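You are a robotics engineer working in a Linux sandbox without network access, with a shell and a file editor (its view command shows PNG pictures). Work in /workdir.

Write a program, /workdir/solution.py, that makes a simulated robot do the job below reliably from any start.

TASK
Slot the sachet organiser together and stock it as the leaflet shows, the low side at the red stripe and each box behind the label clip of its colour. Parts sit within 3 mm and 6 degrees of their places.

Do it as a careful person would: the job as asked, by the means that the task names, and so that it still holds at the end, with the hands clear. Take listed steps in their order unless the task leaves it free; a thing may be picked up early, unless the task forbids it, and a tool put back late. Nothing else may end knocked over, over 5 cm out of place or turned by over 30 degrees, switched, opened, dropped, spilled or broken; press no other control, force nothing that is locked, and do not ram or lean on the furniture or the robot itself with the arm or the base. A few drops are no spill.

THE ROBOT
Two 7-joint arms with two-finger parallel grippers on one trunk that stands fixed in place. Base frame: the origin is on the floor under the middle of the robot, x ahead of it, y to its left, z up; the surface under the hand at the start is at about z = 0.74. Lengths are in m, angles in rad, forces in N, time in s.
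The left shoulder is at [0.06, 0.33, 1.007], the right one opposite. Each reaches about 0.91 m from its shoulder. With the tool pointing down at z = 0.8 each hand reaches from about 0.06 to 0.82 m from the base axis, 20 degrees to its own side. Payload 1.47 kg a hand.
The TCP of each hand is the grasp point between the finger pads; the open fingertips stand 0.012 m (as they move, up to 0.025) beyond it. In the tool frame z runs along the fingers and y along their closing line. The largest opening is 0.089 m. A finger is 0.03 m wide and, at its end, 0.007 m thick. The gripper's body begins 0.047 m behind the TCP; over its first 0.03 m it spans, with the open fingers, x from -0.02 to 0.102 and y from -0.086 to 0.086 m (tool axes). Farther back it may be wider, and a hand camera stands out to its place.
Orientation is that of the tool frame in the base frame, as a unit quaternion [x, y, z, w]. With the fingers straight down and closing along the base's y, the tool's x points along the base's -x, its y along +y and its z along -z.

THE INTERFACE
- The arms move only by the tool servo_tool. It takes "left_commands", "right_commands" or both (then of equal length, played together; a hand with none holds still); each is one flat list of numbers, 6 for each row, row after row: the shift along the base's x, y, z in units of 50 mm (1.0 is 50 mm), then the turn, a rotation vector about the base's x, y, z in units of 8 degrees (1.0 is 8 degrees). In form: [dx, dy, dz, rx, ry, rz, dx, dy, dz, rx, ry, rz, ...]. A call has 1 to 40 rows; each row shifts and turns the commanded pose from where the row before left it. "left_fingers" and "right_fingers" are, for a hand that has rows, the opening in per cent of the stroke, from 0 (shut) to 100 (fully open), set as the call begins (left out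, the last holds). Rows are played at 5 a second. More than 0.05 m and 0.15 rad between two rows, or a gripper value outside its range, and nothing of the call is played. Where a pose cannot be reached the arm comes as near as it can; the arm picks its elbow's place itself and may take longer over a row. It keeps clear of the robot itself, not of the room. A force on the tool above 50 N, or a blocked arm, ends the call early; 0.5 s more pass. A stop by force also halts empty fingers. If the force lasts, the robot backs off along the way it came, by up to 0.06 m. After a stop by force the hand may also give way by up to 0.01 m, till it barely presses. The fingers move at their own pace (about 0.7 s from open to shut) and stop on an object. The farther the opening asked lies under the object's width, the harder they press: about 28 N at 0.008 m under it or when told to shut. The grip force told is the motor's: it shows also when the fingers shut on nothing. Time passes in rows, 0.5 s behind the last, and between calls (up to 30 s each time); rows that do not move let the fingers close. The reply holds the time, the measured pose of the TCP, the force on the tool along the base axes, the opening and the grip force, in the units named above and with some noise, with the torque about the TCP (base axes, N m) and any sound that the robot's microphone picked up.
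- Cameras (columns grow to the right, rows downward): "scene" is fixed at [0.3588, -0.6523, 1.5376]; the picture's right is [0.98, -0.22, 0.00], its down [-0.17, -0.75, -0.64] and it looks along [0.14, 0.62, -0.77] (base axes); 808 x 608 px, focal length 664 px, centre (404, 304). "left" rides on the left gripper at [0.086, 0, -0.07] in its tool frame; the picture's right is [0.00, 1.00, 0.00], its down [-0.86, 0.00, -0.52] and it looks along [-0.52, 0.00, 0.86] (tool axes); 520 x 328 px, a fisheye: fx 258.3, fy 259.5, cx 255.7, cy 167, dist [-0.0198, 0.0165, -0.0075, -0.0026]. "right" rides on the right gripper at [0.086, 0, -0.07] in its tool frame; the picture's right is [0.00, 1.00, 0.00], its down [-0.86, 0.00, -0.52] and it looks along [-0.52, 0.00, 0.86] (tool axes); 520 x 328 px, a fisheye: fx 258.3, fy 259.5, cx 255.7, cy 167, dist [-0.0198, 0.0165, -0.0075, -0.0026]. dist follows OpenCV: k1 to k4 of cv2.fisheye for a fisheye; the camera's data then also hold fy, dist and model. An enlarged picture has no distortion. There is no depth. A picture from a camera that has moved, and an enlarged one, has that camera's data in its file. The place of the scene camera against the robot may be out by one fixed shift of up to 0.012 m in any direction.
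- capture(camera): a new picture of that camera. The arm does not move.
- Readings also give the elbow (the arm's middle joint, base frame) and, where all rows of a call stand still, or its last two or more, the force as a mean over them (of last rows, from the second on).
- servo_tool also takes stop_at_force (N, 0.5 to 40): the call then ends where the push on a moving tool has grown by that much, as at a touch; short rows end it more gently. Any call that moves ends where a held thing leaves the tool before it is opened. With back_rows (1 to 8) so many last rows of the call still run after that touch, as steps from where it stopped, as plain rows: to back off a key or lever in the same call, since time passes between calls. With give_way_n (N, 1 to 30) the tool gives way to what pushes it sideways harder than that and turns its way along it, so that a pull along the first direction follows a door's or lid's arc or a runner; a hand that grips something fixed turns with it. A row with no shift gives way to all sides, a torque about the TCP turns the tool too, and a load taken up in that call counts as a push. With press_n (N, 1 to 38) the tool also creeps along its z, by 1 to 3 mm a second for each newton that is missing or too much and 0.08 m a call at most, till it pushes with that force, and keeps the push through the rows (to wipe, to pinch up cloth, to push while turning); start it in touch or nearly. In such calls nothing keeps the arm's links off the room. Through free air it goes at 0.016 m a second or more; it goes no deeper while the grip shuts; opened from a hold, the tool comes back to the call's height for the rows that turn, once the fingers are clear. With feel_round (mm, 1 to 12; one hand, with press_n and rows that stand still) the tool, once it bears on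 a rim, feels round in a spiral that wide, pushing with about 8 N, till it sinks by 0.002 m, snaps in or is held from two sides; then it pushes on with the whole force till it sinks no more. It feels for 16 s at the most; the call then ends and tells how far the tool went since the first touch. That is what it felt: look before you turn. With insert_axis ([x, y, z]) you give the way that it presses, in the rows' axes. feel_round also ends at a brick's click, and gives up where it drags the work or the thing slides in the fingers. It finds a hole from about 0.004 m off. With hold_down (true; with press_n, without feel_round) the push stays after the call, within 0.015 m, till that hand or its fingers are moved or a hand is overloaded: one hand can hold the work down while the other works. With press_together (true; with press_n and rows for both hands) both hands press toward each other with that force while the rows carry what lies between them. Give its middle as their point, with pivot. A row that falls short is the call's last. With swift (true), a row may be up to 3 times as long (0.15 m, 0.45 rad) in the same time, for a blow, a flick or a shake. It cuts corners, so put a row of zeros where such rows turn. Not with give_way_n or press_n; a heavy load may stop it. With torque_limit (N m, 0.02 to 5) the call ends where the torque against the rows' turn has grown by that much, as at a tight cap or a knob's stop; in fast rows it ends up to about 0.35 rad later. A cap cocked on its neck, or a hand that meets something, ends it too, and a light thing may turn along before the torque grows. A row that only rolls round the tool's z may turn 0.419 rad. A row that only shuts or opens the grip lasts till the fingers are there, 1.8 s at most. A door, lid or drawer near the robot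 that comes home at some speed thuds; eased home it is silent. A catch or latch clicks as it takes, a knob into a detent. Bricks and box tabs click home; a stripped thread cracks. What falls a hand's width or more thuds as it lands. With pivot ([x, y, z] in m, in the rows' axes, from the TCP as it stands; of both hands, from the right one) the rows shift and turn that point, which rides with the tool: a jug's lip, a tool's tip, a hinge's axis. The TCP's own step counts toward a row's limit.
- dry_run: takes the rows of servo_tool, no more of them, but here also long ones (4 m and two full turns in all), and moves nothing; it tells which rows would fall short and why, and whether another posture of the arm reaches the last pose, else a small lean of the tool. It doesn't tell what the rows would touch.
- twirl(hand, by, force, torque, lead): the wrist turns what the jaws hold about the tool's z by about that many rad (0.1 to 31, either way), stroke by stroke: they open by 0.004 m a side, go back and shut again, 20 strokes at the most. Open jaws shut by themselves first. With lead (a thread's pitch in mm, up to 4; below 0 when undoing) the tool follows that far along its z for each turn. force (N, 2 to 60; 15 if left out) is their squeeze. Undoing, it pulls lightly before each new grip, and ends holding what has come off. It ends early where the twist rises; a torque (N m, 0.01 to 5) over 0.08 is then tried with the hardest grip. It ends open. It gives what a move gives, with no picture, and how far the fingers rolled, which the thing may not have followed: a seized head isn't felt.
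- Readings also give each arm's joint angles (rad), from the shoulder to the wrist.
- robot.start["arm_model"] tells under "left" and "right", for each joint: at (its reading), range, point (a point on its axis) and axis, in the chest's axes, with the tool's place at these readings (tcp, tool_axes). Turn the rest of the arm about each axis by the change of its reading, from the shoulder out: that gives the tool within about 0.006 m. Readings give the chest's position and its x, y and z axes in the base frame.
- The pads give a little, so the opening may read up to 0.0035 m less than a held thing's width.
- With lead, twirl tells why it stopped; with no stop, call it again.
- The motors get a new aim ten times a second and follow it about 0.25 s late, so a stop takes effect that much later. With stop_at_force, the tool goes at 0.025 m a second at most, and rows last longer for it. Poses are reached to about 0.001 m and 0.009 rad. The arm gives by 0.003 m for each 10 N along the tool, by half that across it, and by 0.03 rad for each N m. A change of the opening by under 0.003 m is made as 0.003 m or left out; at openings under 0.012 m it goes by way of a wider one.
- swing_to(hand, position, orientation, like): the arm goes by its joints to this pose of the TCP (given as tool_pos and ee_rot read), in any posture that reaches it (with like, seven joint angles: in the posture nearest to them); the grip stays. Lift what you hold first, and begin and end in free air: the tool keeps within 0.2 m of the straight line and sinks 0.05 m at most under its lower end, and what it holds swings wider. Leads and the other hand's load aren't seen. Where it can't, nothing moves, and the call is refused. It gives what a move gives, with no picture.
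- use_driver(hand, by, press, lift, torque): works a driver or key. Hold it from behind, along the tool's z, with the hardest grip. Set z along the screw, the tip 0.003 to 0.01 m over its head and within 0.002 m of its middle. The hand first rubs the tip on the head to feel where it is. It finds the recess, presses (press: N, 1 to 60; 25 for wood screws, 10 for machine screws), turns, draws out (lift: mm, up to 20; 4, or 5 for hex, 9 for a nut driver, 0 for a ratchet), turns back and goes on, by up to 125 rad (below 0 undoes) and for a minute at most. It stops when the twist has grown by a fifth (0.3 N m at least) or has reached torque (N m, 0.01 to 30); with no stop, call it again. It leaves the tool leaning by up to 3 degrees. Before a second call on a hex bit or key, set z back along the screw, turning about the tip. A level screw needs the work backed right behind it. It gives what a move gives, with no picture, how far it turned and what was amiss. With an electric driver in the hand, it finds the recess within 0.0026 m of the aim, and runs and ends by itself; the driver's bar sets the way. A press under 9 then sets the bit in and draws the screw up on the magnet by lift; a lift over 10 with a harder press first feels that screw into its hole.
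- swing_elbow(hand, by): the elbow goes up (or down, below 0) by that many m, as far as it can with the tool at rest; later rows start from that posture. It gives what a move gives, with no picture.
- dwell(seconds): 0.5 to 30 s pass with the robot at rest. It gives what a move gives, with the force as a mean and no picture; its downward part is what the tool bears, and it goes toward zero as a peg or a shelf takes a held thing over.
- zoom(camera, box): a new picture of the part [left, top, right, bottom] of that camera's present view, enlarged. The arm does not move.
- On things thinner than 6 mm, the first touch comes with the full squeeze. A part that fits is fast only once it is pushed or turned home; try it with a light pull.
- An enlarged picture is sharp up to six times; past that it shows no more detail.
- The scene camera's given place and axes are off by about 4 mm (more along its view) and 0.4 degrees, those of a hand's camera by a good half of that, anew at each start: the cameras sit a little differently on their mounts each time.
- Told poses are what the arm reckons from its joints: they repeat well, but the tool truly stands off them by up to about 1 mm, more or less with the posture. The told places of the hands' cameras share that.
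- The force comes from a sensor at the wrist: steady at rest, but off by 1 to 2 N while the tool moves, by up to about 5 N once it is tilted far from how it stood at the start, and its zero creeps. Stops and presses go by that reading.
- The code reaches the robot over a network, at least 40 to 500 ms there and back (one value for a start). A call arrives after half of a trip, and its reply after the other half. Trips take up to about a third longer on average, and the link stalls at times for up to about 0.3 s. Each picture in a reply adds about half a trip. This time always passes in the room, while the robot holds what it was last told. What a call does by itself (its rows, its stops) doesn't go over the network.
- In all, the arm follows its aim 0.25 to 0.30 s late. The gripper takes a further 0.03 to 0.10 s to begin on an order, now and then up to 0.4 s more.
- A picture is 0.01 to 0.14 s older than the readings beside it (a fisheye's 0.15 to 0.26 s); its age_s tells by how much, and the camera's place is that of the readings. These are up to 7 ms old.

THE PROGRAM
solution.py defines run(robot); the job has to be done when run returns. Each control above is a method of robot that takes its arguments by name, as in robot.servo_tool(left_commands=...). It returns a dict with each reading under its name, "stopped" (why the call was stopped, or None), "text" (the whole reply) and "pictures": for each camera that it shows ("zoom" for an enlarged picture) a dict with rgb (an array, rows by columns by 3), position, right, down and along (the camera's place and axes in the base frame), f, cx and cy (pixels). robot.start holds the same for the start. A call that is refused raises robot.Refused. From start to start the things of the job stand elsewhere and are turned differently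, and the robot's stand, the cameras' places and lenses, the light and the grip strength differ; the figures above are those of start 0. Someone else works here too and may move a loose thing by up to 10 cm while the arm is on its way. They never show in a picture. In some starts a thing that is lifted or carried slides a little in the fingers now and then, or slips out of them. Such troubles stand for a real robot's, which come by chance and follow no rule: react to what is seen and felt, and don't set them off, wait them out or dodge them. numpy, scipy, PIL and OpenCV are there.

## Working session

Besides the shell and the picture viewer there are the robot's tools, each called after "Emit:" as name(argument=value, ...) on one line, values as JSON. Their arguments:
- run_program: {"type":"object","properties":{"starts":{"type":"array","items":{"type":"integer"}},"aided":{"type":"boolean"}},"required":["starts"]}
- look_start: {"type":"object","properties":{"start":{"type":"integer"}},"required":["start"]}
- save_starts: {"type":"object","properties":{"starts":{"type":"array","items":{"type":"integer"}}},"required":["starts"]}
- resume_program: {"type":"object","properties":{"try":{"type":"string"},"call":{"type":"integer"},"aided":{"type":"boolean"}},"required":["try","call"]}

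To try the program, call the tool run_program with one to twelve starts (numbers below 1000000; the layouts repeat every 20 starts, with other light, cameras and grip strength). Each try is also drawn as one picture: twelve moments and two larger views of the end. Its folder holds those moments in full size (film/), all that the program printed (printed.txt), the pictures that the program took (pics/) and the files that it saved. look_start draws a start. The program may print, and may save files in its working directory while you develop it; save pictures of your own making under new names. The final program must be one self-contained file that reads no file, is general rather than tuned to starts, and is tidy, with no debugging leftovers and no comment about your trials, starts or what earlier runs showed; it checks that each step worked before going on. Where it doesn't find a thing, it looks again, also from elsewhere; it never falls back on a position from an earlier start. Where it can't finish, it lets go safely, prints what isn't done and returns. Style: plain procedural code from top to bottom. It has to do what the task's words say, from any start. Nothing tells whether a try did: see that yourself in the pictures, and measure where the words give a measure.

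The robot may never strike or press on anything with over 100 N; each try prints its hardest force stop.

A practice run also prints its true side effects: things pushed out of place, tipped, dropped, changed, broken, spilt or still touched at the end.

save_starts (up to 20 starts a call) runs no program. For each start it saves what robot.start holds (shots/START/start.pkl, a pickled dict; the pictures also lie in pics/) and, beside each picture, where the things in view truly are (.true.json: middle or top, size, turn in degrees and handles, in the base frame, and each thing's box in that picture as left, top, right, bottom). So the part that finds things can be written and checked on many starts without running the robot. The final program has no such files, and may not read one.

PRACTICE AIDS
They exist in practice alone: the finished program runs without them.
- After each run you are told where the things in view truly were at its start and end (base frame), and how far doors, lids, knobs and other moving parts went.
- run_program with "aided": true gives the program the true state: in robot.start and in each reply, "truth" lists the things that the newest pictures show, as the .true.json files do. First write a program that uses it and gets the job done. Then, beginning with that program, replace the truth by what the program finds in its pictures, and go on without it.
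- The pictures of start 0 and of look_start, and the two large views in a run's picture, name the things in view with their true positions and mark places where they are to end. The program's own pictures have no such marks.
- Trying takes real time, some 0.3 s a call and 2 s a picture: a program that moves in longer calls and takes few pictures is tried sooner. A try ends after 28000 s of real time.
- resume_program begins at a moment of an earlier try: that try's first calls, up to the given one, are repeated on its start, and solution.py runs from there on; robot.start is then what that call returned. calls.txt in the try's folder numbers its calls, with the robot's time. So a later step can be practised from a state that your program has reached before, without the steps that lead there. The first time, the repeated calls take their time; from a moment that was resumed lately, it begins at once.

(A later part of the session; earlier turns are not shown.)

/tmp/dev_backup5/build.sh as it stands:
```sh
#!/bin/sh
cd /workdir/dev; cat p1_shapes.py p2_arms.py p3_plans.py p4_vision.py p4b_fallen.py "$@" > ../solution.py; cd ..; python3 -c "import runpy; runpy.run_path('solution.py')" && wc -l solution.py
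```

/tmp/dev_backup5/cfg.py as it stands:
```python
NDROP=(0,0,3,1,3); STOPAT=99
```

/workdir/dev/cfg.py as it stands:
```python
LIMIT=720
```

```bash
cd /workdir; cat runs/029_start152/log.txt; cat /tmp/o_d3a.txt /tmp/o_d3b.txt | cut -c1-150
```

```text
 269 shove wall 3 left cost 17.7 call 0 from [770.   0. 783.] to [716. -71. 783.] z [ 0.27 -0.21 -0.94]
 281  MOVED call 6 servo_tool wall 3 [744. -37. 754.] -> [688. -89. 754.] dyaw -98 tilt 90 hand [770.   0. 823.]
 288  search wall 3 call 7
 302   locate = base v3 True 0.52 err (0.0 1.3 0.0|-0.5)
 302   locate = wall rack v3 True 0.64 err (-0.5 -119.3 0.0|-0.4)
 302   fallen_pose = wall 3 v1-3 0.74 mid [689. -90. 756.] tilt 90 TRUE d [-1.  1. -0.] tilt 90
 323   fallen_pose = wall 3 v1-6 0.74 mid [689. -90. 756.] tilt 90 TRUE d [-1.  1. -0.] tilt 90
 323  search = wall 3 on base mid [689. -90. 756.] tilt 90 TRUE d [-1.  1. -0.] tilt 90
 323 pick wall 3 right cost 15.8 grip [-42.  17.  34.] lean 999 call 26 by hand
 332  locate = base v7 True 0.74/0.70 0.66 err (-0.0 1.2 0.0|-0.7)
 345 pick = True (1.1 -2.7 48.7|35.1) tilt 90 w 67.2
 345 hand_over at [0.326 0.    0.978] yaw 90 to [29.  0. 82.] lean 10 call 33
 368 hand_over = True (3.9 -28.2 18.6|-0.3) tilt 45 w 4.8
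 368 put 
 372  locate = base v9 True 0.00/0.59 0.21 err (0.7 0.4 0.0|-0.8)
 372  sight = hand (4.0 0.2 -7.1|-0.0) tilt 4 w 4.8
 378  locate = base v10 True 0.74 err (-0.2 0.5 0.0|-0.7)
 378  sight = hand (3.7 0.1 -6.3|0.1) tilt 4 w 4.8
 383  lower = h 5.7
 383  FEEL ['the left tool went since the first touch: [-0.0001, 0.0043, -0.0026]']
 402  insert = False h 3.3 (4.0 -1.7 0.0|-1.7) tilt 3 track [ 0.8 -1.1  3.3  1.6 -0.5 -1.7]
 404  locate = base v11 True 0.60 err (1.1 0.3 0.0|-0.5)
 404  sight = hand (3.4 1.7 -3.6|-0.3) tilt 1 w 4.8
 409  locate = base v12 True 0.82 err (0.3 0.0 0.0|-0.4)
 409  sight = hand (4.1 0.1 -3.5|-0.5) tilt 1 w 4.8
 409  STOP call 56 servo_tool force [622. -63. 832.] [ 2. -0.  1.]
 414  lower = h 4.2
 414  FEEL ['the left tool went since the first touch: [-0.0032, 0.0003, -0.0016]']
 434  insert = True h 2.4 (6.4 1.5 0.0|-1.4) tilt 1 track [ 1.8  1.2  2.4  0.2 -0.2 -1. ]
 438 put = True (6.4 1.5 0.0|-1.4)
 438 pick wall 4 right cost 0.9 grip [ 0.  0. 67.] lean 0 call 61 directly
 445  locate = wall rack v13 True 0.64 err (56.5 98.4 -2.0|153.7)
 454 pick = True (-0.9 0.4 0.8|-0.4) w 4.8
 454 put 
 461  locate = base v14 True 0.87/0.75 0.65 err (0.1 1.2 0.0|0.6)
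 461  sight = hand (2.3 2.2 -6.1|-0.4) tilt 5 w 4.8
 466  locate = base v15 True 0.59 err (0.0 0.8 0.0|0.5)
 466  sight = hand (-0.1 0.1 -2.7|-0.2) tilt 1 w 4.8
 466  STOP call 73 servo_tool force [664.  -3. 819.] [-1.  0.  0.]
 472  lower = h 6.8
 472  FEEL ['the right tool went since the first touch: [-0.0024, -0.0046, -0.0048]']
 483  insert = True h 2.0 (1.4 3.7 0.0|0.5) tilt 4 track [ 2.1  0.4  2.  -3.5 -0.3  0.1]
 486 put = True (1.4 0.5 0.0|0.5)
 486 inspect 
 502  locate = base v18 True 0.64 err (0.9 1.1 0.0|0.1)
 502  measure = wall 3 v18 True 0.76 (0.1 -0.2 0.0|0.2) true (1.1 0.1 0.0|0.0)
 502  measure = wall 4 v18 True 0.70 (0.3 0.1 -0.2|-0.1) true (0.9 0.5 0.0|0.0)
 502 pick tall rail left cost 0.0 grip [ 0.  0. 79.] lean 0 call 86 directly
 510  locate = rail rack v19 True 0.41/0.42 0.17 err (-1.5 -0.7 0.0|-0.1)
 523 pick = True (-0.7 -0.3 0.0|-0.0) w 4.8
 523 put 
 530  locate = base v20 True 0.00/0.69 err (0.8 1.0 0.0|0.3)
 530  sight = hand (-1.0 -0.2 -6.1|0.2) w 4.8
 532  locate = base v21 True 0.73 err (0.5 0.9 0.0|0.2)
 532  sight = hand (-1.4 0.6 -7.5|0.2) w 4.8
 532  STOP call 97 servo_tool force [622.  48. 878.] [-0.  0.  0.]
 542  lower = h 6.5
 542  insert = True h 6.5 (-0.2 0.5 0.0|0.2) track [ 0.6  0.   6.5 -0.   0.2 -0.2]
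 546 put = True (-0.2 0.5 0.0|0.2)
 546 inspect 
 559  locate = base v24 True 0.65 err (0.9 1.5 0.0|0.1)
 559  measure = tall rail v24 True 0.83 (-0.7 -0.2 -0.3|-0.1) true (-0.5 -0.4 0.0|0.0)
 559 pick medium rail left cost 0.9 grip [ 4.  0. 64.] lean -10 call 107 directly
 567  locate = rail rack v25 True 0.44/0.07 0.04 err (-1.4 -0.9 0.0|-0.1)
 583 pick = True (-0.7 -0.5 0.2|0.2) w 5.2
 583 put 
 590  locate = base v26 True 0.00/0.69 0.00 err (1.3 1.5 0.0|0.2)
 590  sight = hand (-0.9 0.3 0.5|-0.6) w 4.8
 592  locate = base v27 True 0.70 err (0.8 1.5 0.0|0.1)
 592  sight = hand (-0.9 -0.0 0.3|0.1) w 4.8
 592  STOP call 118 servo_tool force [678.  33. 849.] [-0.  1.  0.]
 601  lower = h 30.9
 601  FEEL ['the left tool went since the first touch: [-0.0008, 0.0013, -0.0309]']
 608  insert = True h -0.1 (0.2 0.2 0.0|0.1) tilt 1 track [ 1.2 -0.  -0.1 -1.1  0.  -0.4]
 613 put = True (0.2 0.2 0.0|0.1) tilt 1
 613 inspect 
 627  locate = base v30 True 0.60 err (0.8 1.4 0.0|0.2)
 627  measure = medium rail v30 True 0.67 (-0.0 0.1 0.0|-0.0) true (-0.6 -1.3 0.0|0.0) tilt 1
 627 pick low rail left cost 12.3 grip [ 8.  0. 53.] lean -20 call 130 by hand
 634  locate = rail rack v31 True 0.43/0.08 0.06 err (-0.9 -0.8 0.0|-0.1)
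 651 pick = True (-0.3 -0.3 0.2|0.1) w 5.2
 651 hand_over at [0.36  0.    0.987] yaw 90 to [-73.   0.  53.] lean -20 call 136
 676 hand_over = True (-0.0 -0.2 0.3|0.4) w 4.8
 676 put 
 680  locate = base v33 True 0.00/0.89 0.57 err (0.4 0.7 0.0|0.6)
 680  sight = hand (0.1 0.0 1.1|0.0) w 4.8
 684  locate = base v34 True 0.52 err (-0.0 0.8 0.0|0.6)
 684  sight = hand (0.3 0.6 -0.1|-0.1) w 4.8
 684  STOP call 151 servo_tool force [708. -58. 827.] [-2.  1.  0.]
 692  lower = h -1.1
 692  insert = True h -1.1 (0.4 -0.1 0.0|0.6) track [ 0.6 -0.1 -1.1  0.  -0.   0.1]
 696 put = True (0.4 -0.1 0.0|0.6)
 696 inspect 
 713  locate = base v37 True 0.51 err (0.8 1.5 0.0|0.1)
 713  measure = low rail v37 True 0.78 (0.9 -0.1 0.2|-0.1) true (-0.1 -0.9 -0.0|0.0)
 713 pick pink clip left cost 14.0 grip [-0. -4. 32.] lean -10 call 162 by table
 724 FINAL slot 1(1.1 0.1 0.0|0.0) slot 2(-0.0 0.2 0.0|0.0) slot 3(-0.3 0.7 0.0|0.0) slot 4(-1.1 -0.1 0.0|0.0) tall rail(-0.5 -0.4 0.0|0.0) medium rail(-0.6 -1.3 0.0|0.0) tilt 1 low rail(-0.1 -0.9 0.0|0.0) green clip(-39.9 281.7 -46.0|14.0) red clip(-180.9 186.4 -46.0|48.0) pink clip(130.4 298.0 -46.0|-13.0) brown clip(57.2 136.4 -64.0|17.0) brown box(-416.4 50.8 -14.0|-42.0) green box(250.7 329.8 -14.0|-74.0) red box(-357.2 131.1 -14.0|6.0) pink box(196.9 330.1 -14.0|76.0)
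 724 real 832 s, calls 167, views 37 cpu 48 {'servo_tool': 561, 'swing_to': 164, 'zoom': 60}
 57 L2  red clip    table     (0.38 -0.10) z  6 tilt  90 OK 51T 16T bluec:1e yello:1e green:1e 1D 10s
 24 L1  green clip  table     (0.40  0.18) z 11 tilt   0 OK 7D 0s
 34 L1  pink box    table     (0.34  0.37) z 37 tilt   0 OK redbo:3e 4D 1s
 56 L2  red clip    table     (0.39 -0.18) z 11 tilt 180 OK yello:9t 89T 23T bluec:1e green:1e 1D 12s
 65 L2  brown clip  table     (0.33 -0.09) z  6 tilt  90 OK 21T 1D 3s
 76 L2  pink box    table     (0.42  0.27) z 37 tilt   0 OK green:3e 3D 1s
101 L3  green clip  table     (0.39  0.01) z  6 tilt  90 OK 51T 17T 1D 6s
113 L3  yellow box  table     (0.31 -0.18) z 56 tilt   0 OK 1D 0s
136 L4  red clip    table     (0.52 -0.12) z  6 tilt  90 OK 22T 1D 4s
151 L4  blue box    table     (0.47  0.47) z 20 tilt  90 OK 14T 1D 4s
159 L4  pink box    table     (0.42  0.30) z 20 tilt  90 OK 17T 5D 3s
185 L5  blue clip   table     (0.40  0.19) z 11 tilt   0 OK 1D 0s
195 L5  red box     table     (0.28 -0.34) z 37 tilt   0 OK green:3e 3D 1s
218 L6  green clip  table     (0.47  0.04) z  6 tilt  90 OK 18T redcl:2e brown:2e 1D 5s
228 L6  blue clip   table     (0.43 -0.16) z  6 tilt  90 OK 52T 17T 1D 5s
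240 L6  green box   table     (0.52  0.26) z 20 tilt  90 OK 46T 16T 5D 9s
262 L7  green clip  table     (0.33 -0.11) z 11 tilt   0 OK yello:10t redcl:1e brown:1e yello:1e 1D 4s
273 L7  brown box   table     (0.45 -0.25) z 20 tilt  90 OK 46T 5D 3s
282 L7  pink box    table     (0.47  0.03) z 45 tilt  70 OK 12D 0s
306 L8  pink clip   table     (0.42 -0.00) z  6 tilt  90 OK 17T green:1e 0D 3s
317 L8  yellow box  table     (0.39 -0.34) z 20 tilt  90 OK 47T 8D 3s
339 L10 blue clip   table     (0.53  0.24) z 11 tilt   0 OK yello:1e 1D 1s
348 L10 brown clip  table     (0.51 -0.03) z 11 tilt   0 OK 0D 0s
359 L10 brown box   table     (0.45  0.00) z 56 tilt   0 OK 1D 0s
381 L12 pink clip   table     (0.50  0.22) z 11 tilt   0 OK 16T 8D 2s
391 L12 yellow clip table     (0.47 -0.01) z 11 tilt   0 OK 1D 0s
404 L12 green box   table     (0.40  0.37) z 28 tilt  90 OK 47T 18T pinkb:6e 6D 6s
427 L13 blue clip   table     (0.27  0.15) z  6 tilt  90 OK 50T 16T yello:1e brown:1e green:1e 0D 7s
439 L13 brown box   table     (0.39 -0.32) z 56 tilt   0 OK 1D 0s
447 L13 green box   table     (0.37  0.25) z 26 tilt  81 OK 47T 8D 4s
469 L16 blue clip   table     (0.42  0.18) z  6 tilt  90 OK 50T 17T redcl:1e 1D 7s
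483 L16 pink box    table     (0.47  0.16) z 20 tilt  90 OK 18T 5D 4s
506 L19 green clip  table     (0.47 -0.02) z  6 tilt  90 OK 17T yello:1e bluec:1e pinkc:0e 0D 4s
521 L19 brown box   table     (0.45 -0.41) z 56 tilt  39 OK 2D 0s
 17 L1  brown clip  table     (0.41 -0.15) z 17 tilt  90 OK 6D 1s
 30 L1  blue box    table     (0.57  0.12) z 20 tilt  90 OK 18T 1D 3s
 38 L1  green box   table     (0.35  0.29) z 28 tilt  90 OK 47T 15T 3D 7s
 61 L2  yellow clip table     (0.38 -0.21) z  6 tilt  90 OK green:1e brown:0e 9P 50T 16T 1D 8s
 71 L2  blue box    table     (0.50  0.14) z 31 tilt  86 OK 48T 6D 4s
 94 L3  red clip    table     (0.35 -0.03) z  6 tilt  90 OK 59T 17T brown:1e yello:1e green:1e 0D 10s
108 L3  brown box   table     (0.38  0.16) z 20 tilt  90 OK 7D 1s
117 L3  green box   table     (0.39  0.34) z 32 tilt  76 OK 13T redbo:3e 3D 4s
141 L4  green clip  table     (0.44 -0.00) z  6 tilt  90 OK 50T 17T 1D 6s
155 L4  green box   table     (0.49  0.22) z 37 tilt   0 OK 6D 1s
178 L5  yellow clip table     (0.30 -0.03) z  6 tilt  90 OK 18T brown:1e green:1e 1D 4s
191 L5  blue box    table     (0.31  0.58) z 20 tilt  90 OK 7D 0s
214 L6  red clip    table     (0.62 -0.38) z 11 tilt   0 OK bluec:9t green:2e 2D 4s
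224 L6  pink clip   table     (0.45  0.20) z  6 tilt  90 OK 18T 1D 4s
235 L6  blue box    table     (0.53  0.51) z 28 tilt  90 OK 13T 1D 4s
258 L7  blue clip   table     (0.31  0.01) z 11 tilt   0 OK pinkc:3e 3D 2s
266 L7  brown clip  table     (0.38 -0.21) z 11 tilt   0 OK 1D 0s
278 L7  red box     table     (0.41 -0.30) z 20 tilt  90 OK 9D 1s
301 L8  red clip    table     (0.45 -0.02) z 11 tilt   0 OK bluec:1e yello:1e pinkc:1e green:1e 1D 3s
313 L8  blue box    table     (0.46  0.01) z 20 tilt  90 OK 6D 1s
321 L8  red box     table     (0.51 -0.40) z 37 tilt   0 OK 3D 1s
344 L10 green clip  table     (0.54  0.11) z 11 tilt   0 OK 1D 1s
354 L10 blue box    table     (0.51  0.49) z 20 tilt  90 OK 13T yello:1e 1D 4s
363 L10 pink box    table     (0.49  0.17) z 20 tilt  90 OK 10D 0s
385 L12 red clip    table     (0.52 -0.11) z 11 tilt   0 OK 4D 1s
400 L12 yellow box  table     (0.42 -0.16) z 56 tilt   0 OK 1D 0s
422 L13 red clip    table     (0.28 -0.00) z 12 tilt  50 OK yello:10t pinkc:2e bluec:1e brown:1e green:0e yello:0e 17P 51T 16T 0D 13s
433 L13 green clip  table     (0.24  0.17) z 11 tilt   0 OK 1D 0s
443 L13 pink box    table     (0.34  0.42) z 28 tilt  90 OK 20T 3D 4s
465 L16 green clip  table     (0.38  0.05) z 11 tilt   0 OK 1D 1s
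478 L16 blue box    table     (0.34  0.36) z 28 tilt  90 OK 13T 1D 4s
502 L19 red clip    table     (0.44 -0.26) z 11 tilt   0 OK 3D 1s
513 L19 pink clip   table     (0.42  0.05) z  6 tilt  90 OK 18T 0D 3s
526 L19 green box   table     (0.43  0.14) z 37 tilt   0 OK 3D 0s
```

```bash
cd /workdir; rm dev/resume.txt; echo "NDROP=(2,2,0,0,0); STOPAT=7; LIMIT=1300" > dev/cfg.py; sh dev/build.sh p5_job.py truth.py dbg.py cfg.py x6.py; pgrep -af python | head
```

```text
1939 solution.py
```

Emit:
run_program(starts=[161,166], aided=true)

```text
start 161: the program ran to its end; ended at 1307 s after 544 calls; force stops 0; side effects: none; picture: runs/030_start161/film.png
truly, at the start (base frame, m): organiser base middle [0.503, -0.021, 0.747], turned -176.0 degrees; sloping wall middle [0.578, -0.152, 0.797], turned -92.0 degrees; sloping wall middle [0.577, -0.192, 0.797], turned -92.0 degrees; sloping wall middle [0.575, -0.232, 0.797], turned -92.0 degrees; sloping wall middle [0.574, -0.272, 0.797], turned -92.0 degrees; low rail middle [0.424, 0.292, 0.769], turned -85.0 degrees; medium rail middle [0.464, 0.295, 0.778], turned -85.0 degrees; tall rail middle [0.504, 0.299, 0.787], turned -85.0 degrees; green label clip middle [0.364, 0.18, 0.751], turned -103.0 degrees; green tea box middle [0.352, 0.285, 0.777], turned -100.0 degrees; red label clip middle [0.343, -0.142, 0.751], turned 83.0 degrees; spiced tea box middle [0.471, -0.351, 0.777], turned -74.0 degrees; pink label clip middle [0.388, 0.106, 0.751], turned -55.0 degrees; sweetener box middle [0.339, 0.381, 0.777], turned -20.0 degrees; brown label clip middle [0.377, -0.157, 0.751], turned -86.0 degrees; sugar box middle [0.309, -0.396, 0.796], turned -167.0 degrees
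truly, at the end (base frame, m): organiser base middle [0.503, -0.021, 0.747], turned -176.0 degrees; sloping wall middle [0.397, -0.028, 0.795], turned -176.0 degrees; sloping wall middle [0.609, -0.014, 0.795], turned -176.0 degrees; sloping wall middle [0.609, -0.235, 0.796], turned -85.0 degrees; sloping wall middle [0.611, -0.263, 0.797], turned -85.0 degrees; low rail middle [0.424, 0.292, 0.769], turned -85.0 degrees; medium rail middle [0.464, 0.295, 0.778], turned -85.0 degrees; tall rail middle [0.504, 0.299, 0.787], turned -85.0 degrees; green label clip middle [0.364, 0.18, 0.751], turned -103.0 degrees; green tea box middle [0.352, 0.285, 0.777], turned -100.0 degrees; red label clip middle [0.343, -0.142, 0.751], turned 83.0 degrees; spiced tea box middle [0.471, -0.351, 0.777], turned -74.0 degrees; pink label clip middle [0.388, 0.106, 0.751], turned -55.0 degrees; sweetener box middle [0.339, 0.381, 0.777], turned -20.0 degrees; brown label clip middle [0.377, -0.157, 0.751], turned -86.0 degrees; sugar box middle [0.309, -0.396, 0.796], turned -167.0 degrees
Stopped, because time. Not done: slot 2, slot 3, tall rail, medium rail, low rail, green clip, red clip, pink clip, brown clip, blue clip, yellow clip, header, brown box, blue box, yellow box, green box, red box, pink box

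start 166: the program ran to its end; ended at 548 s after 253 calls; force stops 0; side effects: sc wall2 on the floor; picture: runs/030_start166/film.png
truly, at the start (base frame, m): organiser base middle [0.637, 0.032, 0.747], turned 172.0 degrees; sloping wall middle [0.621, -0.145, 0.797], turned -58.0 degrees; sloping wall middle [0.642, -0.179, 0.797], turned -58.0 degrees; sloping wall middle [0.663, -0.212, 0.797], turned -58.0 degrees; sloping wall middle [0.684, -0.246, 0.797], turned -58.0 degrees; low rail middle [0.633, 0.318, 0.769], turned -113.0 degrees; medium rail middle [0.67, 0.302, 0.778], turned -113.0 degrees; tall rail middle [0.707, 0.286, 0.787], turned -113.0 degrees; green label clip middle [0.426, 0.051, 0.751], turned -55.0 degrees; green tea box middle [0.478, 0.243, 0.777], turned 139.0 degrees; red label clip middle [0.529, -0.208, 0.751], turned -76.0 degrees; spiced tea box middle [0.496, -0.35, 0.777], turned 166.0 degrees; pink label clip middle [0.415, 0.125, 0.751], turned -71.0 degrees; sweetener box middle [0.51, 0.354, 0.777], turned -77.0 degrees; brown label clip middle [0.486, -0.113, 0.751], turned -77.0 degrees; sugar box middle [0.603, -0.504, 0.796], turned -22.0 degrees
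truly, at the end (base frame, m): organiser base middle [0.637, 0.032, 0.747], turned 172.0 degrees; sloping wall middle [0.743, 0.017, 0.795], turned 172.0 degrees; sloping wall middle [0.672, 0.027, 0.795], turned 172.0 degrees; sloping wall middle [0.433, -0.11, 0.002], turned -101.0 degrees; sloping wall middle [0.684, -0.246, 0.797], turned -58.0 degrees; low rail middle [0.633, 0.318, 0.769], turned -113.0 degrees; medium rail middle [0.67, 0.302, 0.778], turned -113.0 degrees; tall rail middle [0.707, 0.286, 0.787], turned -113.0 degrees; green label clip middle [0.426, 0.051, 0.751], turned -55.0 degrees; green tea box middle [0.478, 0.243, 0.777], turned 139.0 degrees; red label clip middle [0.529, -0.208, 0.751], turned -76.0 degrees; spiced tea box middle [0.496, -0.35, 0.777], turned 166.0 degrees; pink label clip middle [0.415, 0.125, 0.751], turned -71.0 degrees; sweetener box middle [0.51, 0.354, 0.777], turned -77.0 degrees; brown label clip middle [0.486, -0.113, 0.751], turned -77.0 degrees; sugar box middle [0.603, -0.504, 0.796], turned -22.0 degrees
Stopped, because the wall 3 isn't to be found. Not done: slot 3, slot 4, tall rail, medium rail, low rail, green clip, red clip, pink clip, brown clip, blue clip, yellow clip, header, brown box, blue box, yellow box, green box, red box, pink box
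```

```bash
cd /workdir; tail -n +22 runs/030_start161/log.txt | grep -v "sight =" | cut -c1-190
```

```text
  97  locate = wall rack v15 True 0.68 err (0.9 -0.4 0.0|-0.7)
 105 pick = True (1.3 -0.0 0.1|0.4) w 4.8
 105 put 
 109  locate = base v16 True 0.83/0.87 0.83 err (-1.2 0.7 0.0|0.1)
 114  locate = base v17 True 0.72 err (-0.9 0.6 0.0|0.0)
 119  lower = h -0.3
 119  insert = True h -0.3 (0.3 1.2 0.0|0.0) track [-1.6  1.1 -0.3  0.   0.3 -0.2]
 122 put = True (0.3 1.2 0.0|0.0)
 122 pick wall 2 right cost 0.1 grip [ 0.  0. 67.] lean 0 call 58 directly
 126  locate = wall rack v18 True 0.65 err (0.7 -39.8 0.0|0.0)
 135 pick = True (1.1 0.0 0.5|0.1) w 5.3
 135 put 
 135  DROP wall 2 at 4 of 15
 140 put = False (-2.7 18.1 8.0|-143.0) tilt 90
 140 recover wall 2 (3.8 5.3 -122.3|-122.3) tilt 90 w 88.4
 141  search wall 2 call 68
 152   locate = base v21 True 0.76/0.74 0.67 err (-2.2 0.0 0.0|-0.0)
 152   locate = wall rack v21 True 0.23/0.24 0.24 err (-1.9 -21.8 8.0|-143.1) tilt 90
 152   fallen_pose = wall 2 v19-21 0.83 mid [ 571. -175.  758.] tilt 90 TRUE d [ 2.  1. -0.] tilt 90
 175   fallen_pose = wall 2 v19-24 0.72 mid [ 571. -175.  758.] tilt 90 TRUE d [ 2.  1. -0.] tilt 90
 175  search = wall 2 on None mid [ 571. -175.  758.] tilt 90 TRUE d [ 2.  1. -0.] tilt 90
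 175 pick wall 2 right cost 23.7 grip [-42.  17.  34.] lean 999 call 87 by hand
 185  locate = wall 2 v25 True 0.62/0.74 0.72 err (1.1 -2.1 48.7|-146.1) tilt 90
 195 pick = True (1.0 -2.3 48.7|-79.1) tilt 90 w 67.1
 195 hand_over at [0.326 0.    0.978] yaw 90 to [25.  0. 75.] lean 0 call 94
 220 hand_over = True (2.0 -25.8 29.5|0.1) tilt 45 w 4.8
 220 put 
 228  locate = base v27 True 0.75/0.91 0.73 err (-0.2 1.0 0.0|0.4)
 233  locate = base v28 True 0.75 err (-1.0 0.5 0.0|0.2)
 238  lower = h -4.9
 238  insert = True h -4.9 (1.6 0.6 0.0|0.2) track [-0.8  0.6 -4.9  0.1 -0.2 -0.2]
 242 put = True (0.6 0.7 0.0|0.2)
 242 pick wall 4 right cost 0.3 grip [ 0.  0. 67.] lean 0 call 112 directly
 247  locate = wall rack v29 True 0.40/0.40 0.33 err (0.2 -91.6 0.0|-0.0) tilt 14
 254  STOP call 118 servo_tool force [ 574. -272.  841.] [-1. -0. -0.]
 258  search wall 4 call 119
 270   locate = wall rack v32 True 0.68/0.87 0.69 err (1.0 -90.7 0.0|-0.0) tilt 14
 270   fallen_pose = wall 4 v30-32 0.55 mid [ 574. -271.  797.] tilt 0 TRUE d [ 1. -0.  0.] tilt 0
 287   fallen_pose = wall 4 v30-35 0.59 mid [ 574. -271.  796.] tilt 0 TRUE d [ 1. -0.  1.] tilt 0
 287  search = wall 4 on None mid [ 574. -271.  796.] tilt 0 TRUE d [ 1. -0.  1.] tilt 0
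 287 pick = False (36.1 -13.7 -147.2|-117.4) tilt 14 w 88.9
 287 pick wall 4 right cost 5.2 grip [ 0.  0. 67.] lean 0 call 133 directly
 296  locate = wall 4 v36 True 0.51/0.56 0.54 err (0.8 0.0 0.3|-0.2)
 298  STOP call 138 servo_tool force [ 575. -270.  841.] [-0. -0.  0.]
 303  search wall 4 call 139
 314   locate = wall rack v39 True 0.72/0.85 0.70 err (2.1 -90.6 0.0|0.0) tilt 14
 314   fallen_pose = wall 4 v37-39 0.59 mid [ 574. -271.  797.] tilt 0 TRUE d [ 1.  0. -0.] tilt 0
 332   fallen_pose = wall 4 v37-42 0.61 mid [ 574. -271.  797.] tilt 0 TRUE d [ 1. -0.  0.] tilt 0
 332  search = wall 4 on None mid [ 574. -271.  797.] tilt 0 TRUE d [ 1. -0.  0.] tilt 0
 332 pick = False (35.8 -14.1 -147.9|-117.6) tilt 14 w 88.9
 332 pick wall 4 left cost 9.9 grip [-16.   0.  69.] lean 40 call 153 directly
 345  locate = wall 4 v43 True 0.56/0.61 0.58 err (1.7 -0.4 -0.2|0.1)
 351  STOP call 159 servo_tool force [ 550. -272.  831.] [ 0.  0. -0.]
 351  MOVED call 159 servo_tool wall 3 [ 576. -242.  748.] -> [ 580. -242.  748.] dyaw 1 tilt 15 hand [ 525. -270.  912.]
 351  MOVED call 159 servo_tool wall 4 [ 575. -271.  748.] -> [ 580. -270.  748.] dyaw 1 tilt 0 hand [ 525. -270.  912.]
 357  search wall 4 call 160
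 372   locate = wall rack v46 True 0.00/0.45 0.45 err (1.3 -91.2 0.0|0.2) tilt 14
 372   fallen_pose = wall 4 v44-46 0.64 mid [ 579. -271.  796.] tilt 0 TRUE d [1. 1. 1.] tilt 0
 389   fallen_pose = wall 4 v44-49 0.62 mid [ 579. -270.  797.] tilt 0 TRUE d [1. 0. 0.] tilt 0
 389  search = wall 4 on None mid [ 579. -270.  797.] tilt 0 TRUE d [1. 0. 0.] tilt 0
 389 pick = False (-159.7 -474.1 -485.6|-143.6) w 20.9
 389 pick wall 4 right cost 11.4 grip [ 8.  0. 81.] lean -20 call 174 directly
 398  locate = wall 4 v50 True 0.62/0.75 0.66 err (0.6 0.3 -0.2|-0.1)
 400  STOP call 179 servo_tool force [ 593. -270.  844.] [-1.  0.  0.]
 406  search wall 4 call 180
 417   locate = wall rack v53 True 0.58/0.72 0.69 err (2.6 -91.5 0.0|0.1) tilt 14
 417   fallen_pose = wall 4 v51-53 0.64 mid [ 578. -270.  796.] tilt 0 TRUE d [2. 0. 1.] tilt 0
 436   fallen_pose = wall 4 v51-56 0.62 mid [ 579. -270.  797.] tilt 0 TRUE d [1. 0. 0.] tilt 0
 436  search = wall 4 on None mid [ 579. -270.  797.] tilt 0 TRUE d [1. 0. 0.] tilt 0
 436 pick = False (-32.6 -14.7 -132.5|-116.5) tilt 14 w 88.9
 436 pick wall 4 left cost 14.9 grip [-16.   0.  69.] lean 40 call 194 directly
 449  locate = wall 4 v57 True 0.64/0.68 0.63 err (1.4 0.2 -0.0|0.2)
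 454  STOP call 200 servo_tool force [ 551. -271.  830.] [ 0.  0. -1.]
 460  search wall 4 call 201
 474   locate = wall rack v60 True 0.00/0.45 0.45 err (2.2 -90.7 0.0|-0.4) tilt 14
 474   fallen_pose = wall 4 v58-60 0.66 mid [ 581. -270.  796.] tilt 0 TRUE d [ 1. -0.  1.] tilt 0
 492   fallen_pose = wall 4 v58-63 0.63 mid [ 581. -270.  796.] tilt 0 TRUE d [1. 0. 1.] tilt 0
 492  search = wall 4 on None mid [ 581. -270.  796.] tilt 0 TRUE d [1. 0. 1.] tilt 0
 492 pick = False (-159.0 -475.5 -484.5|-143.4) w 20.9
 492 pick wall 4 right cost 16.4 grip [ 8.  0. 81.] lean -20 call 215 directly
 502  locate = wall 4 v64 True 0.64/0.71 0.67 err (1.1 -0.2 0.4|-0.6)
 504  STOP call 220 servo_tool force [ 595. -270.  844.] [-1.  0.  0.]
 509  search wall 4 call 221
 520   locate = wall rack v67 True 0.59/0.66 0.66 err (2.1 -90.5 0.0|-0.4) tilt 14
 520   fallen_pose = wall 4 v65-67 0.65 mid [ 581. -270.  797.] tilt 0 TRUE d [1. 0. 0.] tilt 0
 538   fallen_pose = wall 4 v65-70 0.63 mid [ 581. -270.  797.] tilt 0 TRUE d [1. 0. 0.] tilt 0
 538  search = wall 4 on None mid [ 581. -270.  797.] tilt 0 TRUE d [1. 0. 0.] tilt 0
 538 pick = False (-31.3 -14.6 -132.1|-116.6) tilt 14 w 88.9
 538 pick wall 4 left cost 20.0 grip [-16.   0.  69.] lean 40 call 235 directly
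 551  locate = wall 4 v71 True 0.64/0.67 0.60 err (0.5 -0.3 0.1|-0.3)
 556  STOP call 241 servo_tool force [ 556. -273.  830.] [ 0.  1. -1.]
 556  MOVED call 241 servo_tool wall 3 [ 583. -241.  748.] -> [ 589. -240.  748.] dyaw 1 tilt 14 hand [ 533. -270.  912.]
 556  MOVED call 241 servo_tool wall 4 [ 582. -270.  748.] -> [ 589. -268.  748.] dyaw 1 tilt 0 hand [ 533. -270.  912.]
 563  search wall 4 call 242
 577   locate = wall rack v74 True 0.00/0.46 0.46 err (2.1 -91.8 0.0|-0.7) tilt 14
 577   fallen_pose = wall 4 v72-74 0.66 mid [ 588. -268.  797.] tilt 0 TRUE d [ 1. -0.  0.] tilt 0
 595   fallen_pose = wall 4 v72-77 0.63 mid [ 588. -268.  797.] tilt 0 TRUE d [ 1. -0.  0.] tilt 0
 595  search = wall 4 on None mid [ 588. -268.  797.] tilt 0 TRUE d [ 1. -0.  0.] tilt 0
 595 pick = False (-157.5 -472.9 -488.0|-143.2) w 20.9
 595 pick wall 4 right cost 21.4 grip [ 8.  0. 81.] lean -20 call 256 directly
 605  locate = wall 4 v78 True 0.65/0.69 0.65 err (0.5 0.2 -0.0|-0.8)
 607  STOP call 261 servo_tool force [ 602. -268.  844.] [-2. -0.  1.]
 612  search wall 4 call 262
 623   locate = wall rack v81 True 0.59/0.66 0.65 err (2.2 -90.5 0.0|-0.7) tilt 14
 623   fallen_pose = wall 4 v79-81 0.62 mid [ 588. -270.  797.] tilt 3 TRUE d [1. 2. 0.] tilt 0
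 642   fallen_pose = wall 4 v79-84 0.60 mid [ 588. -270.  797.] tilt 3 TRUE d [1. 2. 0.] tilt 0
 642  search = wall 4 on None mid [ 588. -270.  797.] tilt 3 TRUE d [1. 2. 0.] tilt 0
 642 pick = False (-28.6 -15.4 -132.2|-115.6) tilt 14 w 88.9
 642 pick wall 4 right cost 4.4 grip [-29.   0.  58.] lean -10 call 276 directly
 651  locate = wall 4 v85 True 0.62/0.57 0.50 err (1.3 4.6 0.1|0.2)
 656  STOP call 281 servo_tool force [ 554. -268.  831.] [-0. -0. -0.]
 661  search wall 4 call 282
 676   locate = wall rack v88 True 0.00/0.50 0.49 err (2.7 -91.4 0.0|-0.0) tilt 14
 676   fallen_pose = wall 4 v86-88 0.66 mid [ 590. -267.  797.] tilt 0 TRUE d [1. 0. 0.] tilt 0
 693   fallen_pose = wall 4 v86-91 0.64 mid [ 590. -267.  797.] tilt 0 TRUE d [1. 0. 0.] tilt 0
 693  search = wall 4 on None mid [ 590. -267.  797.] tilt 0 TRUE d [1. 0. 0.] tilt 0
 693 pick = False (-27.2 14.9 -159.1|65.0) tilt 14 w 88.4
 693 pick wall 4 left cost 25.2 grip [-16.   0.  69.] lean 40 call 296 directly
 706  locate = wall 4 v92 True 0.66/0.65 0.25 err (1.0 0.0 -0.2|0.1)
 711  STOP call 302 servo_tool force [ 563. -268.  831.] [ 0.  1. -1.]
 716  search wall 4 call 303
 730   locate = wall rack v95 True 0.00/0.43 0.43 err (2.3 -90.5 0.0|-0.3) tilt 14
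 730   fallen_pose = wall 4 v93-95 0.69 mid [ 592. -267.  796.] tilt 0 TRUE d [1. 0. 1.] tilt 0
 748   fallen_pose = wall 4 v93-98 0.65 mid [ 592. -267.  797.] tilt 0 TRUE d [1. 0. 0.] tilt 0
 748  search = wall 4 on None mid [ 592. -267.  797.] tilt 0 TRUE d [1. 0. 0.] tilt 0
 748 pick = False (-156.2 -473.7 -486.8|-143.2) w 20.9
 748 pick wall 4 right cost 26.4 grip [ 8.  0. 81.] lean -20 call 317 directly
 756  locate = wall 4 v99 True 0.67/0.76 0.69 err (0.6 -0.3 -0.0|-0.6)
 758  STOP call 322 servo_tool force [ 605. -266.  844.] [-1.  0.  0.]
 763  search wall 4 call 323
 775   locate = wall rack v102 True 0.62/0.65 0.45 err (2.2 -90.6 0.0|-0.3) tilt 14
 775   fallen_pose = wall 4 v100-102 0.60 mid [ 592. -269.  797.] tilt 4 TRUE d [1. 2. 0.] tilt 0
 793   fallen_pose = wall 4 v100-105 0.66 mid [ 592. -267.  797.] tilt 0 TRUE d [ 1. -0. -0.] tilt 0
 793  search = wall 4 on None mid [ 592. -267.  797.] tilt 0 TRUE d [ 1. -0. -0.] tilt 0
 793 pick = False (-28.8 -14.1 -132.5|-114.6) tilt 14 w 88.9
 793 pick wall 4 left cost 30.3 grip [-16.   0.  61.] lean 40 call 337 directly
 806  locate = wall 4 v106 True 0.69/0.60 0.25 err (1.3 -0.5 -0.3|-0.3)
 811  STOP call 343 servo_tool force [ 561. -267.  830.] [ 0.  1. -0.]
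 811  MOVED call 343 servo_tool wall 3 [ 593. -238.  748.] -> [ 599. -237.  748.] dyaw 1 tilt 14 hand [ 544. -269.  912.]
 811  MOVED call 343 servo_tool wall 4 [ 593. -267.  748.] -> [ 599. -266.  748.] dyaw 1 tilt 0 hand [ 544. -269.  912.]
 817  search wall 4 call 344
 830   locate = wall rack v109 True 0.00/0.42 0.42 err (2.6 -91.2 0.0|-0.4) tilt 14
 830   fallen_pose = wall 4 v107-109 0.64 mid [ 598. -265.  796.] tilt 0 TRUE d [ 1. -1.  1.] tilt 0
 847   fallen_pose = wall 4 v107-112 0.63 mid [ 598. -266.  797.] tilt 0 TRUE d [ 1. -0.  0.] tilt 0
 847  search = wall 4 on None mid [ 598. -266.  797.] tilt 0 TRUE d [ 1. -0.  0.] tilt 0
 847 pick = False (-159.5 -473.8 -494.6|-143.5) w 20.9
 847 pick wall 4 right cost 31.3 grip [ 8.  0. 81.] lean -20 call 358 directly
 856  locate = wall 4 v113 True 0.66/0.70 0.63 err (0.4 -0.6 0.1|-0.5)
 858  STOP call 363 servo_tool force [ 611. -264.  844.] [-2. -0.  1.]
 862  search wall 4 call 364
 874   locate = wall rack v116 True 0.58/0.66 0.40 err (3.2 -91.1 0.0|-0.3) tilt 14
 874   fallen_pose = wall 4 v114-116 0.53 mid [ 598. -268.  796.] tilt 6 TRUE d [1. 2. 1.] tilt 0
 891   fallen_pose = wall 4 v114-119 0.61 mid [ 598. -266.  797.] tilt 0 TRUE d [ 1. -0.  0.] tilt 0
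 891  search = wall 4 on None mid [ 598. -266.  797.] tilt 0 TRUE d [ 1. -0.  0.] tilt 0
 891 pick = False (-28.5 -15.3 -132.2|-113.7) tilt 14 w 88.9
 891 pick wall 4 left cost 35.5 grip [-16.   0.  69.] lean 40 call 378 directly
 903  locate = wall 4 v120 True 0.70/0.62 0.25 err (1.4 -1.0 0.0|-0.2)
 906  STOP call 384 servo_tool force [ 570. -267.  831.] [ 0.  1. -1.]
 913  search wall 4 call 385
 927   locate = wall rack v123 True 0.00/0.79 0.44 err (2.8 -90.7 0.0|-0.6) tilt 14
 927   fallen_pose = wall 4 v121-123 0.65 mid [ 600. -267.  797.] tilt 4 TRUE d [2. 2. 0.] tilt 0
 944   fallen_pose = wall 4 v121-126 0.66 mid [ 600. -265.  797.] tilt 0 TRUE d [ 2. -0.  0.] tilt 0
 944  search = wall 4 on None mid [ 600. -265.  797.] tilt 0 TRUE d [ 2. -0.  0.] tilt 0
 944 pick = False (-155.8 -474.8 -485.3|-143.2) w 20.9
 944 pick wall 4 right cost 36.3 grip [ 8.  0. 81.] lean -20 call 399 directly
 952  locate = wall 4 v127 True 0.69/0.73 0.64 err (0.8 -0.4 -0.2|-0.9)
 954  STOP call 404 servo_tool force [ 614. -264.  844.] [-2. -0.  1.]
 960  search wall 4 call 405
 971   locate = wall rack v130 True 0.64/0.61 0.43 err (2.5 -90.8 0.0|-0.6) tilt 14
 971   fallen_pose = wall 4 v128-130 0.65 mid [ 600. -264.  797.] tilt 0 TRUE d [ 2. -1.  0.] tilt 0
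 989   fallen_pose = wall 4 v128-133 0.66 mid [ 600. -264.  797.] tilt 0 TRUE d [ 2. -1.  0.] tilt 0
 989  search = wall 4 on None mid [ 600. -264.  797.] tilt 0 TRUE d [ 2. -1.  0.] tilt 0
 989 pick = False (-31.4 -12.6 -132.4|-114.1) tilt 14 w 88.4
 989 pick wall 4 left cost 40.5 grip [-16.   0.  69.] lean 40 call 419 directly
1000  locate = wall 4 v134 True 0.61/0.60 0.20 err (1.3 -0.3 0.1|-0.5)
1006  STOP call 425 servo_tool force [ 576. -268.  830.] [ 1.  1. -1.]
1006  MOVED call 425 servo_tool wall 3 [ 601. -236.  748.] -> [ 606. -236.  748.] dyaw 1 tilt 14 hand [ 553. -268.  912.]
1006  MOVED call 425 servo_tool wall 4 [ 602. -265.  748.] -> [ 607. -264.  748.] dyaw 1 tilt 0 hand [ 553. -268.  912.]
1012  search wall 4 call 426
1027   locate = wall rack v137 True 0.00/0.43 0.43 err (2.3 -90.4 0.0|-0.7) tilt 14
1027   fallen_pose = wall 4 v135-137 0.64 mid [ 606. -264.  797.] tilt 0 TRUE d [ 1. -0.  0.] tilt 0
1045   fallen_pose = wall 4 v135-140 0.63 mid [ 606. -264.  797.] tilt 0 TRUE d [ 1. -0. -0.] tilt 0
1045  search = wall 4 on None mid [ 606. -264.  797.] tilt 0 TRUE d [ 1. -0. -0.] tilt 0
1045 pick = False (-158.3 -472.8 -486.9|-143.4) w 20.9
1045 pick wall 4 right cost 41.2 grip [ 8.  0. 81.] lean -20 call 440 directly
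1054  locate = wall 4 v141 True 0.66/0.66 0.61 err (0.5 -0.3 -0.3|-0.9)
1056  STOP call 445 servo_tool force [ 619. -262.  844.] [-1. -0.  0.]
1061  search wall 4 call 446
1073   locate = wall rack v144 True 0.65/0.61 0.41 err (2.5 -90.7 0.0|-0.7) tilt 14
1073   fallen_pose = wall 4 v142-144 0.64 mid [ 606. -264.  797.] tilt 0 TRUE d [ 1. -0.  0.] tilt 0
1091   fallen_pose = wall 4 v142-147 0.64 mid [ 606. -264.  796.] tilt 0 TRUE d [ 1. -0.  1.] tilt 0
1091  search = wall 4 on None mid [ 606. -264.  796.] tilt 0 TRUE d [ 1. -0.  1.] tilt 0
1091 pick = False (-30.6 -13.3 -132.4|-112.9) tilt 14 w 88.9
1091 pick wall 4 left cost 45.7 grip [-16.   0.  69.] lean 40 call 460 directly
1104  locate = wall 4 v148 True 0.68/0.69 0.24 err (1.1 -0.7 0.4|-0.5)
1108  STOP call 466 servo_tool force [ 579. -266.  831.] [ 1.  2. -0.]
1115  search wall 4 call 467
1129   locate = wall rack v151 True 0.00/0.41 0.41 err (2.0 -91.3 0.0|0.0) tilt 14
1129   fallen_pose = wall 4 v149-151 0.64 mid [ 608. -263.  797.] tilt 0 TRUE d [ 0. -1.  0.] tilt 0
1147   fallen_pose = wall 4 v149-154 0.64 mid [ 607. -263.  797.] tilt 0 TRUE d [ 1. -1.  0.] tilt 0
1147  search = wall 4 on None mid [ 607. -263.  797.] tilt 0 TRUE d [ 1. -1.  0.] tilt 0
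1147 pick = False (-158.5 -474.8 -485.2|-143.3) w 20.9
1147 pick wall 4 right cost 46.2 grip [ 8.  0. 81.] lean -20 call 481 directly
1155  locate = wall 4 v155 True 0.71/0.67 0.65 err (0.3 -0.9 -0.1|-0.2)
1157  STOP call 486 servo_tool force [ 621. -262.  844.] [-2. -0.  0.]
1162  search wall 4 call 487
1174   locate = wall rack v158 True 0.64/0.61 0.40 err (2.0 -90.8 0.0|0.1) tilt 14
1174   fallen_pose = wall 4 v156-158 0.63 mid [ 607. -263.  797.] tilt 0 TRUE d [2. 0. 0.] tilt 0
1194   fallen_pose = wall 4 v156-161 0.64 mid [ 607. -264.  797.] tilt 0 TRUE d [2. 1. 0.] tilt 0
1194  search = wall 4 on None mid [ 607. -264.  797.] tilt 0 TRUE d [2. 1. 0.] tilt 0
1194 pick = False (-30.7 -12.2 -132.1|-112.0) tilt 14 w 88.9
1194 pick wall 4 left cost 50.7 grip [-16.   0.  69.] lean 40 call 501 directly
1208  locate = wall 4 v162 True 0.67/0.67 0.24 err (1.7 -0.1 -0.2|0.2)
1213  STOP call 507 servo_tool force [ 579. -264.  831.] [ 0.  2. -1.]
1219  search wall 4 call 508
1232   locate = wall rack v165 True 0.00/0.41 0.40 err (2.2 -91.5 0.0|-0.5) tilt 14
1232   fallen_pose = wall 4 v163-165 0.62 mid [ 609. -263.  798.] tilt 0 TRUE d [ 2. -0. -1.] tilt 0
1252   fallen_pose = wall 4 v163-168 0.64 mid [ 610. -263.  797.] tilt 0 TRUE d [ 1. -0.  0.] tilt 0
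1252  search = wall 4 on None mid [ 610. -263.  797.] tilt 0 TRUE d [ 1. -0.  0.] tilt 0
1252 pick = False (-160.5 -475.6 -484.5|-143.4) w 20.9
1252 pick wall 4 right cost 51.2 grip [ 8.  0. 81.] lean -20 call 522 directly
1261  locate = wall 4 v169 True 0.65/0.66 0.56 err (0.9 -0.9 -0.2|-0.5)
1263  STOP call 527 servo_tool force [ 629. -260.  857.] [-1.  0. -0.]
1267  search wall 4 call 528
1279   locate = wall rack v172 True 0.64/0.62 0.41 err (2.1 -91.4 0.0|-0.3) tilt 14
1279   fallen_pose = wall 4 v170-172 0.61 mid [ 610. -263.  797.] tilt 0 TRUE d [ 1. -0.  0.] tilt 0
1298   fallen_pose = wall 4 v170-175 0.65 mid [ 610. -263.  797.] tilt 0 TRUE d [ 1. -0.  0.] tilt 0
1298  search = wall 4 on None mid [ 610. -263.  797.] tilt 0 TRUE d [ 1. -0.  0.] tilt 0
1298 pick = False (-30.9 -11.0 -132.3|-112.3) tilt 14 w 88.9
1298 pick wall 4 right cost 56.2 grip [ 8.  0. 81.] lean -20 call 542 directly
1307 FINAL slot 1(0.4 -0.3 0.0|0.0) slot 2(0.4 70.7 0.0|0.0) slot 3(-0.4 -70.7 0.0|0.0) slot 4(-0.4 0.3 0.0|0.0) tall rail(-23.3 -376.2 -10.0|-89.0) medium rail(16.9 -318.0 -10.0|-89.0) low 
1307 real 1985 s, calls 545, views 175 cpu 392 {'swing_to': 865, 'zoom': 251, 'servo_tool': 476, 'dwell': 2}
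```

```bash
cd /workdir; tail -n +22 runs/030_start166/log.txt | grep -v "sight =" | cut -c1-190
```

```text
 107  locate = wall rack v15 True 0.61 err (0.4 -0.7 0.0|0.1)
 112  search wall 1 call 50
 124   locate = base v18 True 0.71/0.95 0.88 err (0.6 0.3 0.0|0.3)
 124   locate = wall rack v18 True 0.47/0.47 0.33 err (0.7 -0.2 0.0|0.2)
 124   fallen_pose = wall 1 v16-18 0.58 mid [ 621. -145.  797.] tilt 0 TRUE d [ 0.  0. -0.] tilt 0
 144   fallen_pose = wall 1 v16-21 0.59 mid [ 621. -145.  797.] tilt 0 TRUE d [ 0.  0. -0.] tilt 0
 144  search = wall 1 on None mid [ 621. -145.  797.] tilt 0 TRUE d [ 0.  0. -0.] tilt 0
 144 pick = False (-31.5 -0.3 -134.8|-96.1) w 88.7
 144 pick wall 1 right cost 12.2 grip [33.  0. 81.] lean -20 call 64 directly
 155  locate = wall 1 v22 True 0.55/0.79 0.71 err (-0.2 -0.4 -0.6|0.1)
 160  search wall 1 call 70
 172   locate = base v25 True 0.72/0.94 0.88 err (0.6 0.9 0.0|0.2)
 172   locate = wall rack v25 True 0.49/0.49 0.34 err (0.4 -0.1 0.0|0.2)
 172   fallen_pose = wall 1 v23-25 0.55 mid [ 621. -145.  797.] tilt 0 TRUE d [ 0.  0. -0.] tilt 0
 191   fallen_pose = wall 1 v23-28 0.58 mid [ 621. -145.  797.] tilt 0 TRUE d [ 0.  0. -0.] tilt 0
 191  search = wall 1 on None mid [ 621. -145.  797.] tilt 0 TRUE d [ 0.  0. -0.] tilt 0
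 191 pick = False (-31.9 -1.1 -134.9|-96.4) w 88.7
 191 pick wall 1 right cost 17.1 grip [33.  0. 81.] lean -20 call 84 directly
 201  locate = wall 1 v29 True 0.56/0.82 0.72 err (-0.0 -0.4 -0.4|-0.2)
 206  search wall 1 call 90
 218   locate = base v32 True 0.74/0.93 0.84 err (0.5 0.8 0.0|0.2)
 218   locate = wall rack v32 True 0.48/0.48 0.34 err (0.6 -0.1 0.0|0.1)
 218   fallen_pose = wall 1 v30-32 0.58 mid [ 621. -145.  798.] tilt 0 TRUE d [ 0.  0. -1.] tilt 0
 236   fallen_pose = wall 1 v30-35 0.59 mid [ 621. -145.  797.] tilt 0 TRUE d [ 0. -0. -0.] tilt 0
 236  search = wall 1 on None mid [ 621. -145.  797.] tilt 0 TRUE d [ 0. -0. -0.] tilt 0
 236 pick = False (-31.2 -0.1 -135.3|-96.2) w 88.7
 236 pick wall 1 left cost 17.3 grip [-12.   0.  79.] lean -30 call 104 by hand
 250  locate = wall 1 v36 False 0.54/0.75 0.73 err (0.1 -0.1 -0.5|0.1)
 250  search wall 1 call 108
 266   locate = wall 1 v39 True 0.54 err (0.0 0.0 -0.5|0.1)
 266  search = wall 1 on None mid [ 621. -145.  797.] tilt 0 TRUE d [ 0. -0. -0.] tilt 0
 286 pick = True (0.3 0.0 -0.3|0.5) w 5.1
 286 hand_over at [0.36  0.    0.963] yaw -90 to [56.  0. 89.] lean 40 call 122
 313 hand_over = True (3.9 -0.1 -0.2|-0.1) w 5.1
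 313 put 
 317  locate = base v41 True 0.00/0.64 0.18 err (-0.0 -1.3 0.0|0.1)
 322  locate = base v42 True 0.65 err (-0.3 -0.0 0.0|0.2)
 327  lower = h 8.2
 327  FEEL ['the right tool went since the first touch: [-0.0014, 0.0014, -0.0072]']
 334  insert = True h 2.4 (1.9 0.2 0.0|0.2) tilt 2 track [-4.3  1.2  2.4  0.6  1.7 -0.2]
 338 put = True (-0.2 0.9 0.0|0.2)
 338 pick wall 2 right cost 1.2 grip [ 4.  0. 74.] lean -10 call 142 directly
 342  locate = wall rack v43 True 0.64 err (0.4 -39.9 0.0|0.2)
 350 pick = True (0.9 0.3 -0.7|0.2) w 4.8
 350 put 
 355  locate = base v44 True 0.81/0.92 0.83 err (-0.1 0.6 0.0|0.4)
 360  locate = base v45 True 0.63 err (-0.1 0.3 0.0|0.5)
 365  lower = h 0.7
 365  insert = True h 0.7 (-0.1 0.9 0.0|0.5) track [-0.2  0.4  0.7 -0.1  0.1 -0.1]
 368 put = True (0.1 -0.1 0.0|0.5)
 368 pick wall 3 right cost 0.1 grip [ 0.  0. 67.] lean 0 call 156 directly
 373  locate = wall rack v46 True 0.60 err (0.5 -79.9 0.0|0.1)
 381 pick = True (0.2 0.1 -0.1|-0.0) w 5.1
 381 put 
 381  DROP wall 3 at 5 of 21
 386 put = False (0.3 -39.9 0.0|0.1)
 386 recover wall 3 (36.8 -110.8 -119.6|21.5) w 88.7
 388  search wall 3 call 166
 399   locate = base v49 True 0.94/0.98 0.88 err (0.3 -0.2 0.0|0.5)
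 399   locate = wall rack v49 True 0.62 err (0.9 -120.0 0.0|0.1)
 399   fallen_pose = wall 3 v47-49 0.14 mid [675. -63. 793.] tilt 9 TRUE d [-3. 90.  2.] tilt 0
 415   locate = base v52 True 0.55 err (0.4 0.2 0.0|0.5)
 415   locate = wall rack v52 True 0.49/0.49 0.29 err (0.9 -120.1 0.0|0.1)
 415   fallen_pose = wall 3 v50-52 0.19 mid [660. -65. 797.] tilt 14 TRUE d [12. 92. -2.] tilt 0
 446   fallen_pose = wall 3 v53-60 0.18 mid [ 389. -242.  792.] tilt 13 TRUE d [295.  -4.   5.] tilt 0
 460   fallen_pose = wall 3 v61-63 0.17 mid [383. -98. 789.] tilt 1 TRUE d [289. 125.   6.] tilt 0
 486   fallen_pose = wall 3 v64-71 0.16 mid [619. -64. 834.] tilt 132 TRUE d [ 53.  91. -39.] tilt 0
 502   locate = base v74 True 0.60 err (0.1 -0.6 0.0|0.4)
 502   locate = wall rack v74 True 0.61 err (1.5 -120.1 0.0|0.2)
 502   fallen_pose = wall 3 v72-74 0.15 mid [650. -71. 794.] tilt 155 TRUE d [22. 98.  1.] tilt 0
 527   fallen_pose = wall 3 v75-82 0.21 mid [ 381. -217.  785.] tilt 177 TRUE d [303. -29.  12.] tilt 0
 542   fallen_pose = wall 3 v83-85 0.19 mid [ 370. -118.  789.] tilt 10 TRUE d [302. 145.   6.] tilt 0
 548 FINAL slot 1(0.1 0.6 0.0|0.0) slot 2(0.1 -0.1 0.0|0.0) slot 3(0.1 70.9 0.0|0.0) slot 4(0.1 141.9 0.0|0.0) tall rail(-34.0 -318.3 -10.0|75.0) medium rail(4.9 -272.0 -10.0|75.0) low rail(
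 548 real 806 s, calls 253, views 85 cpu 162 {'swing_to': 330, 'zoom': 122, 'servo_tool': 193, 'dwell': 1}
```

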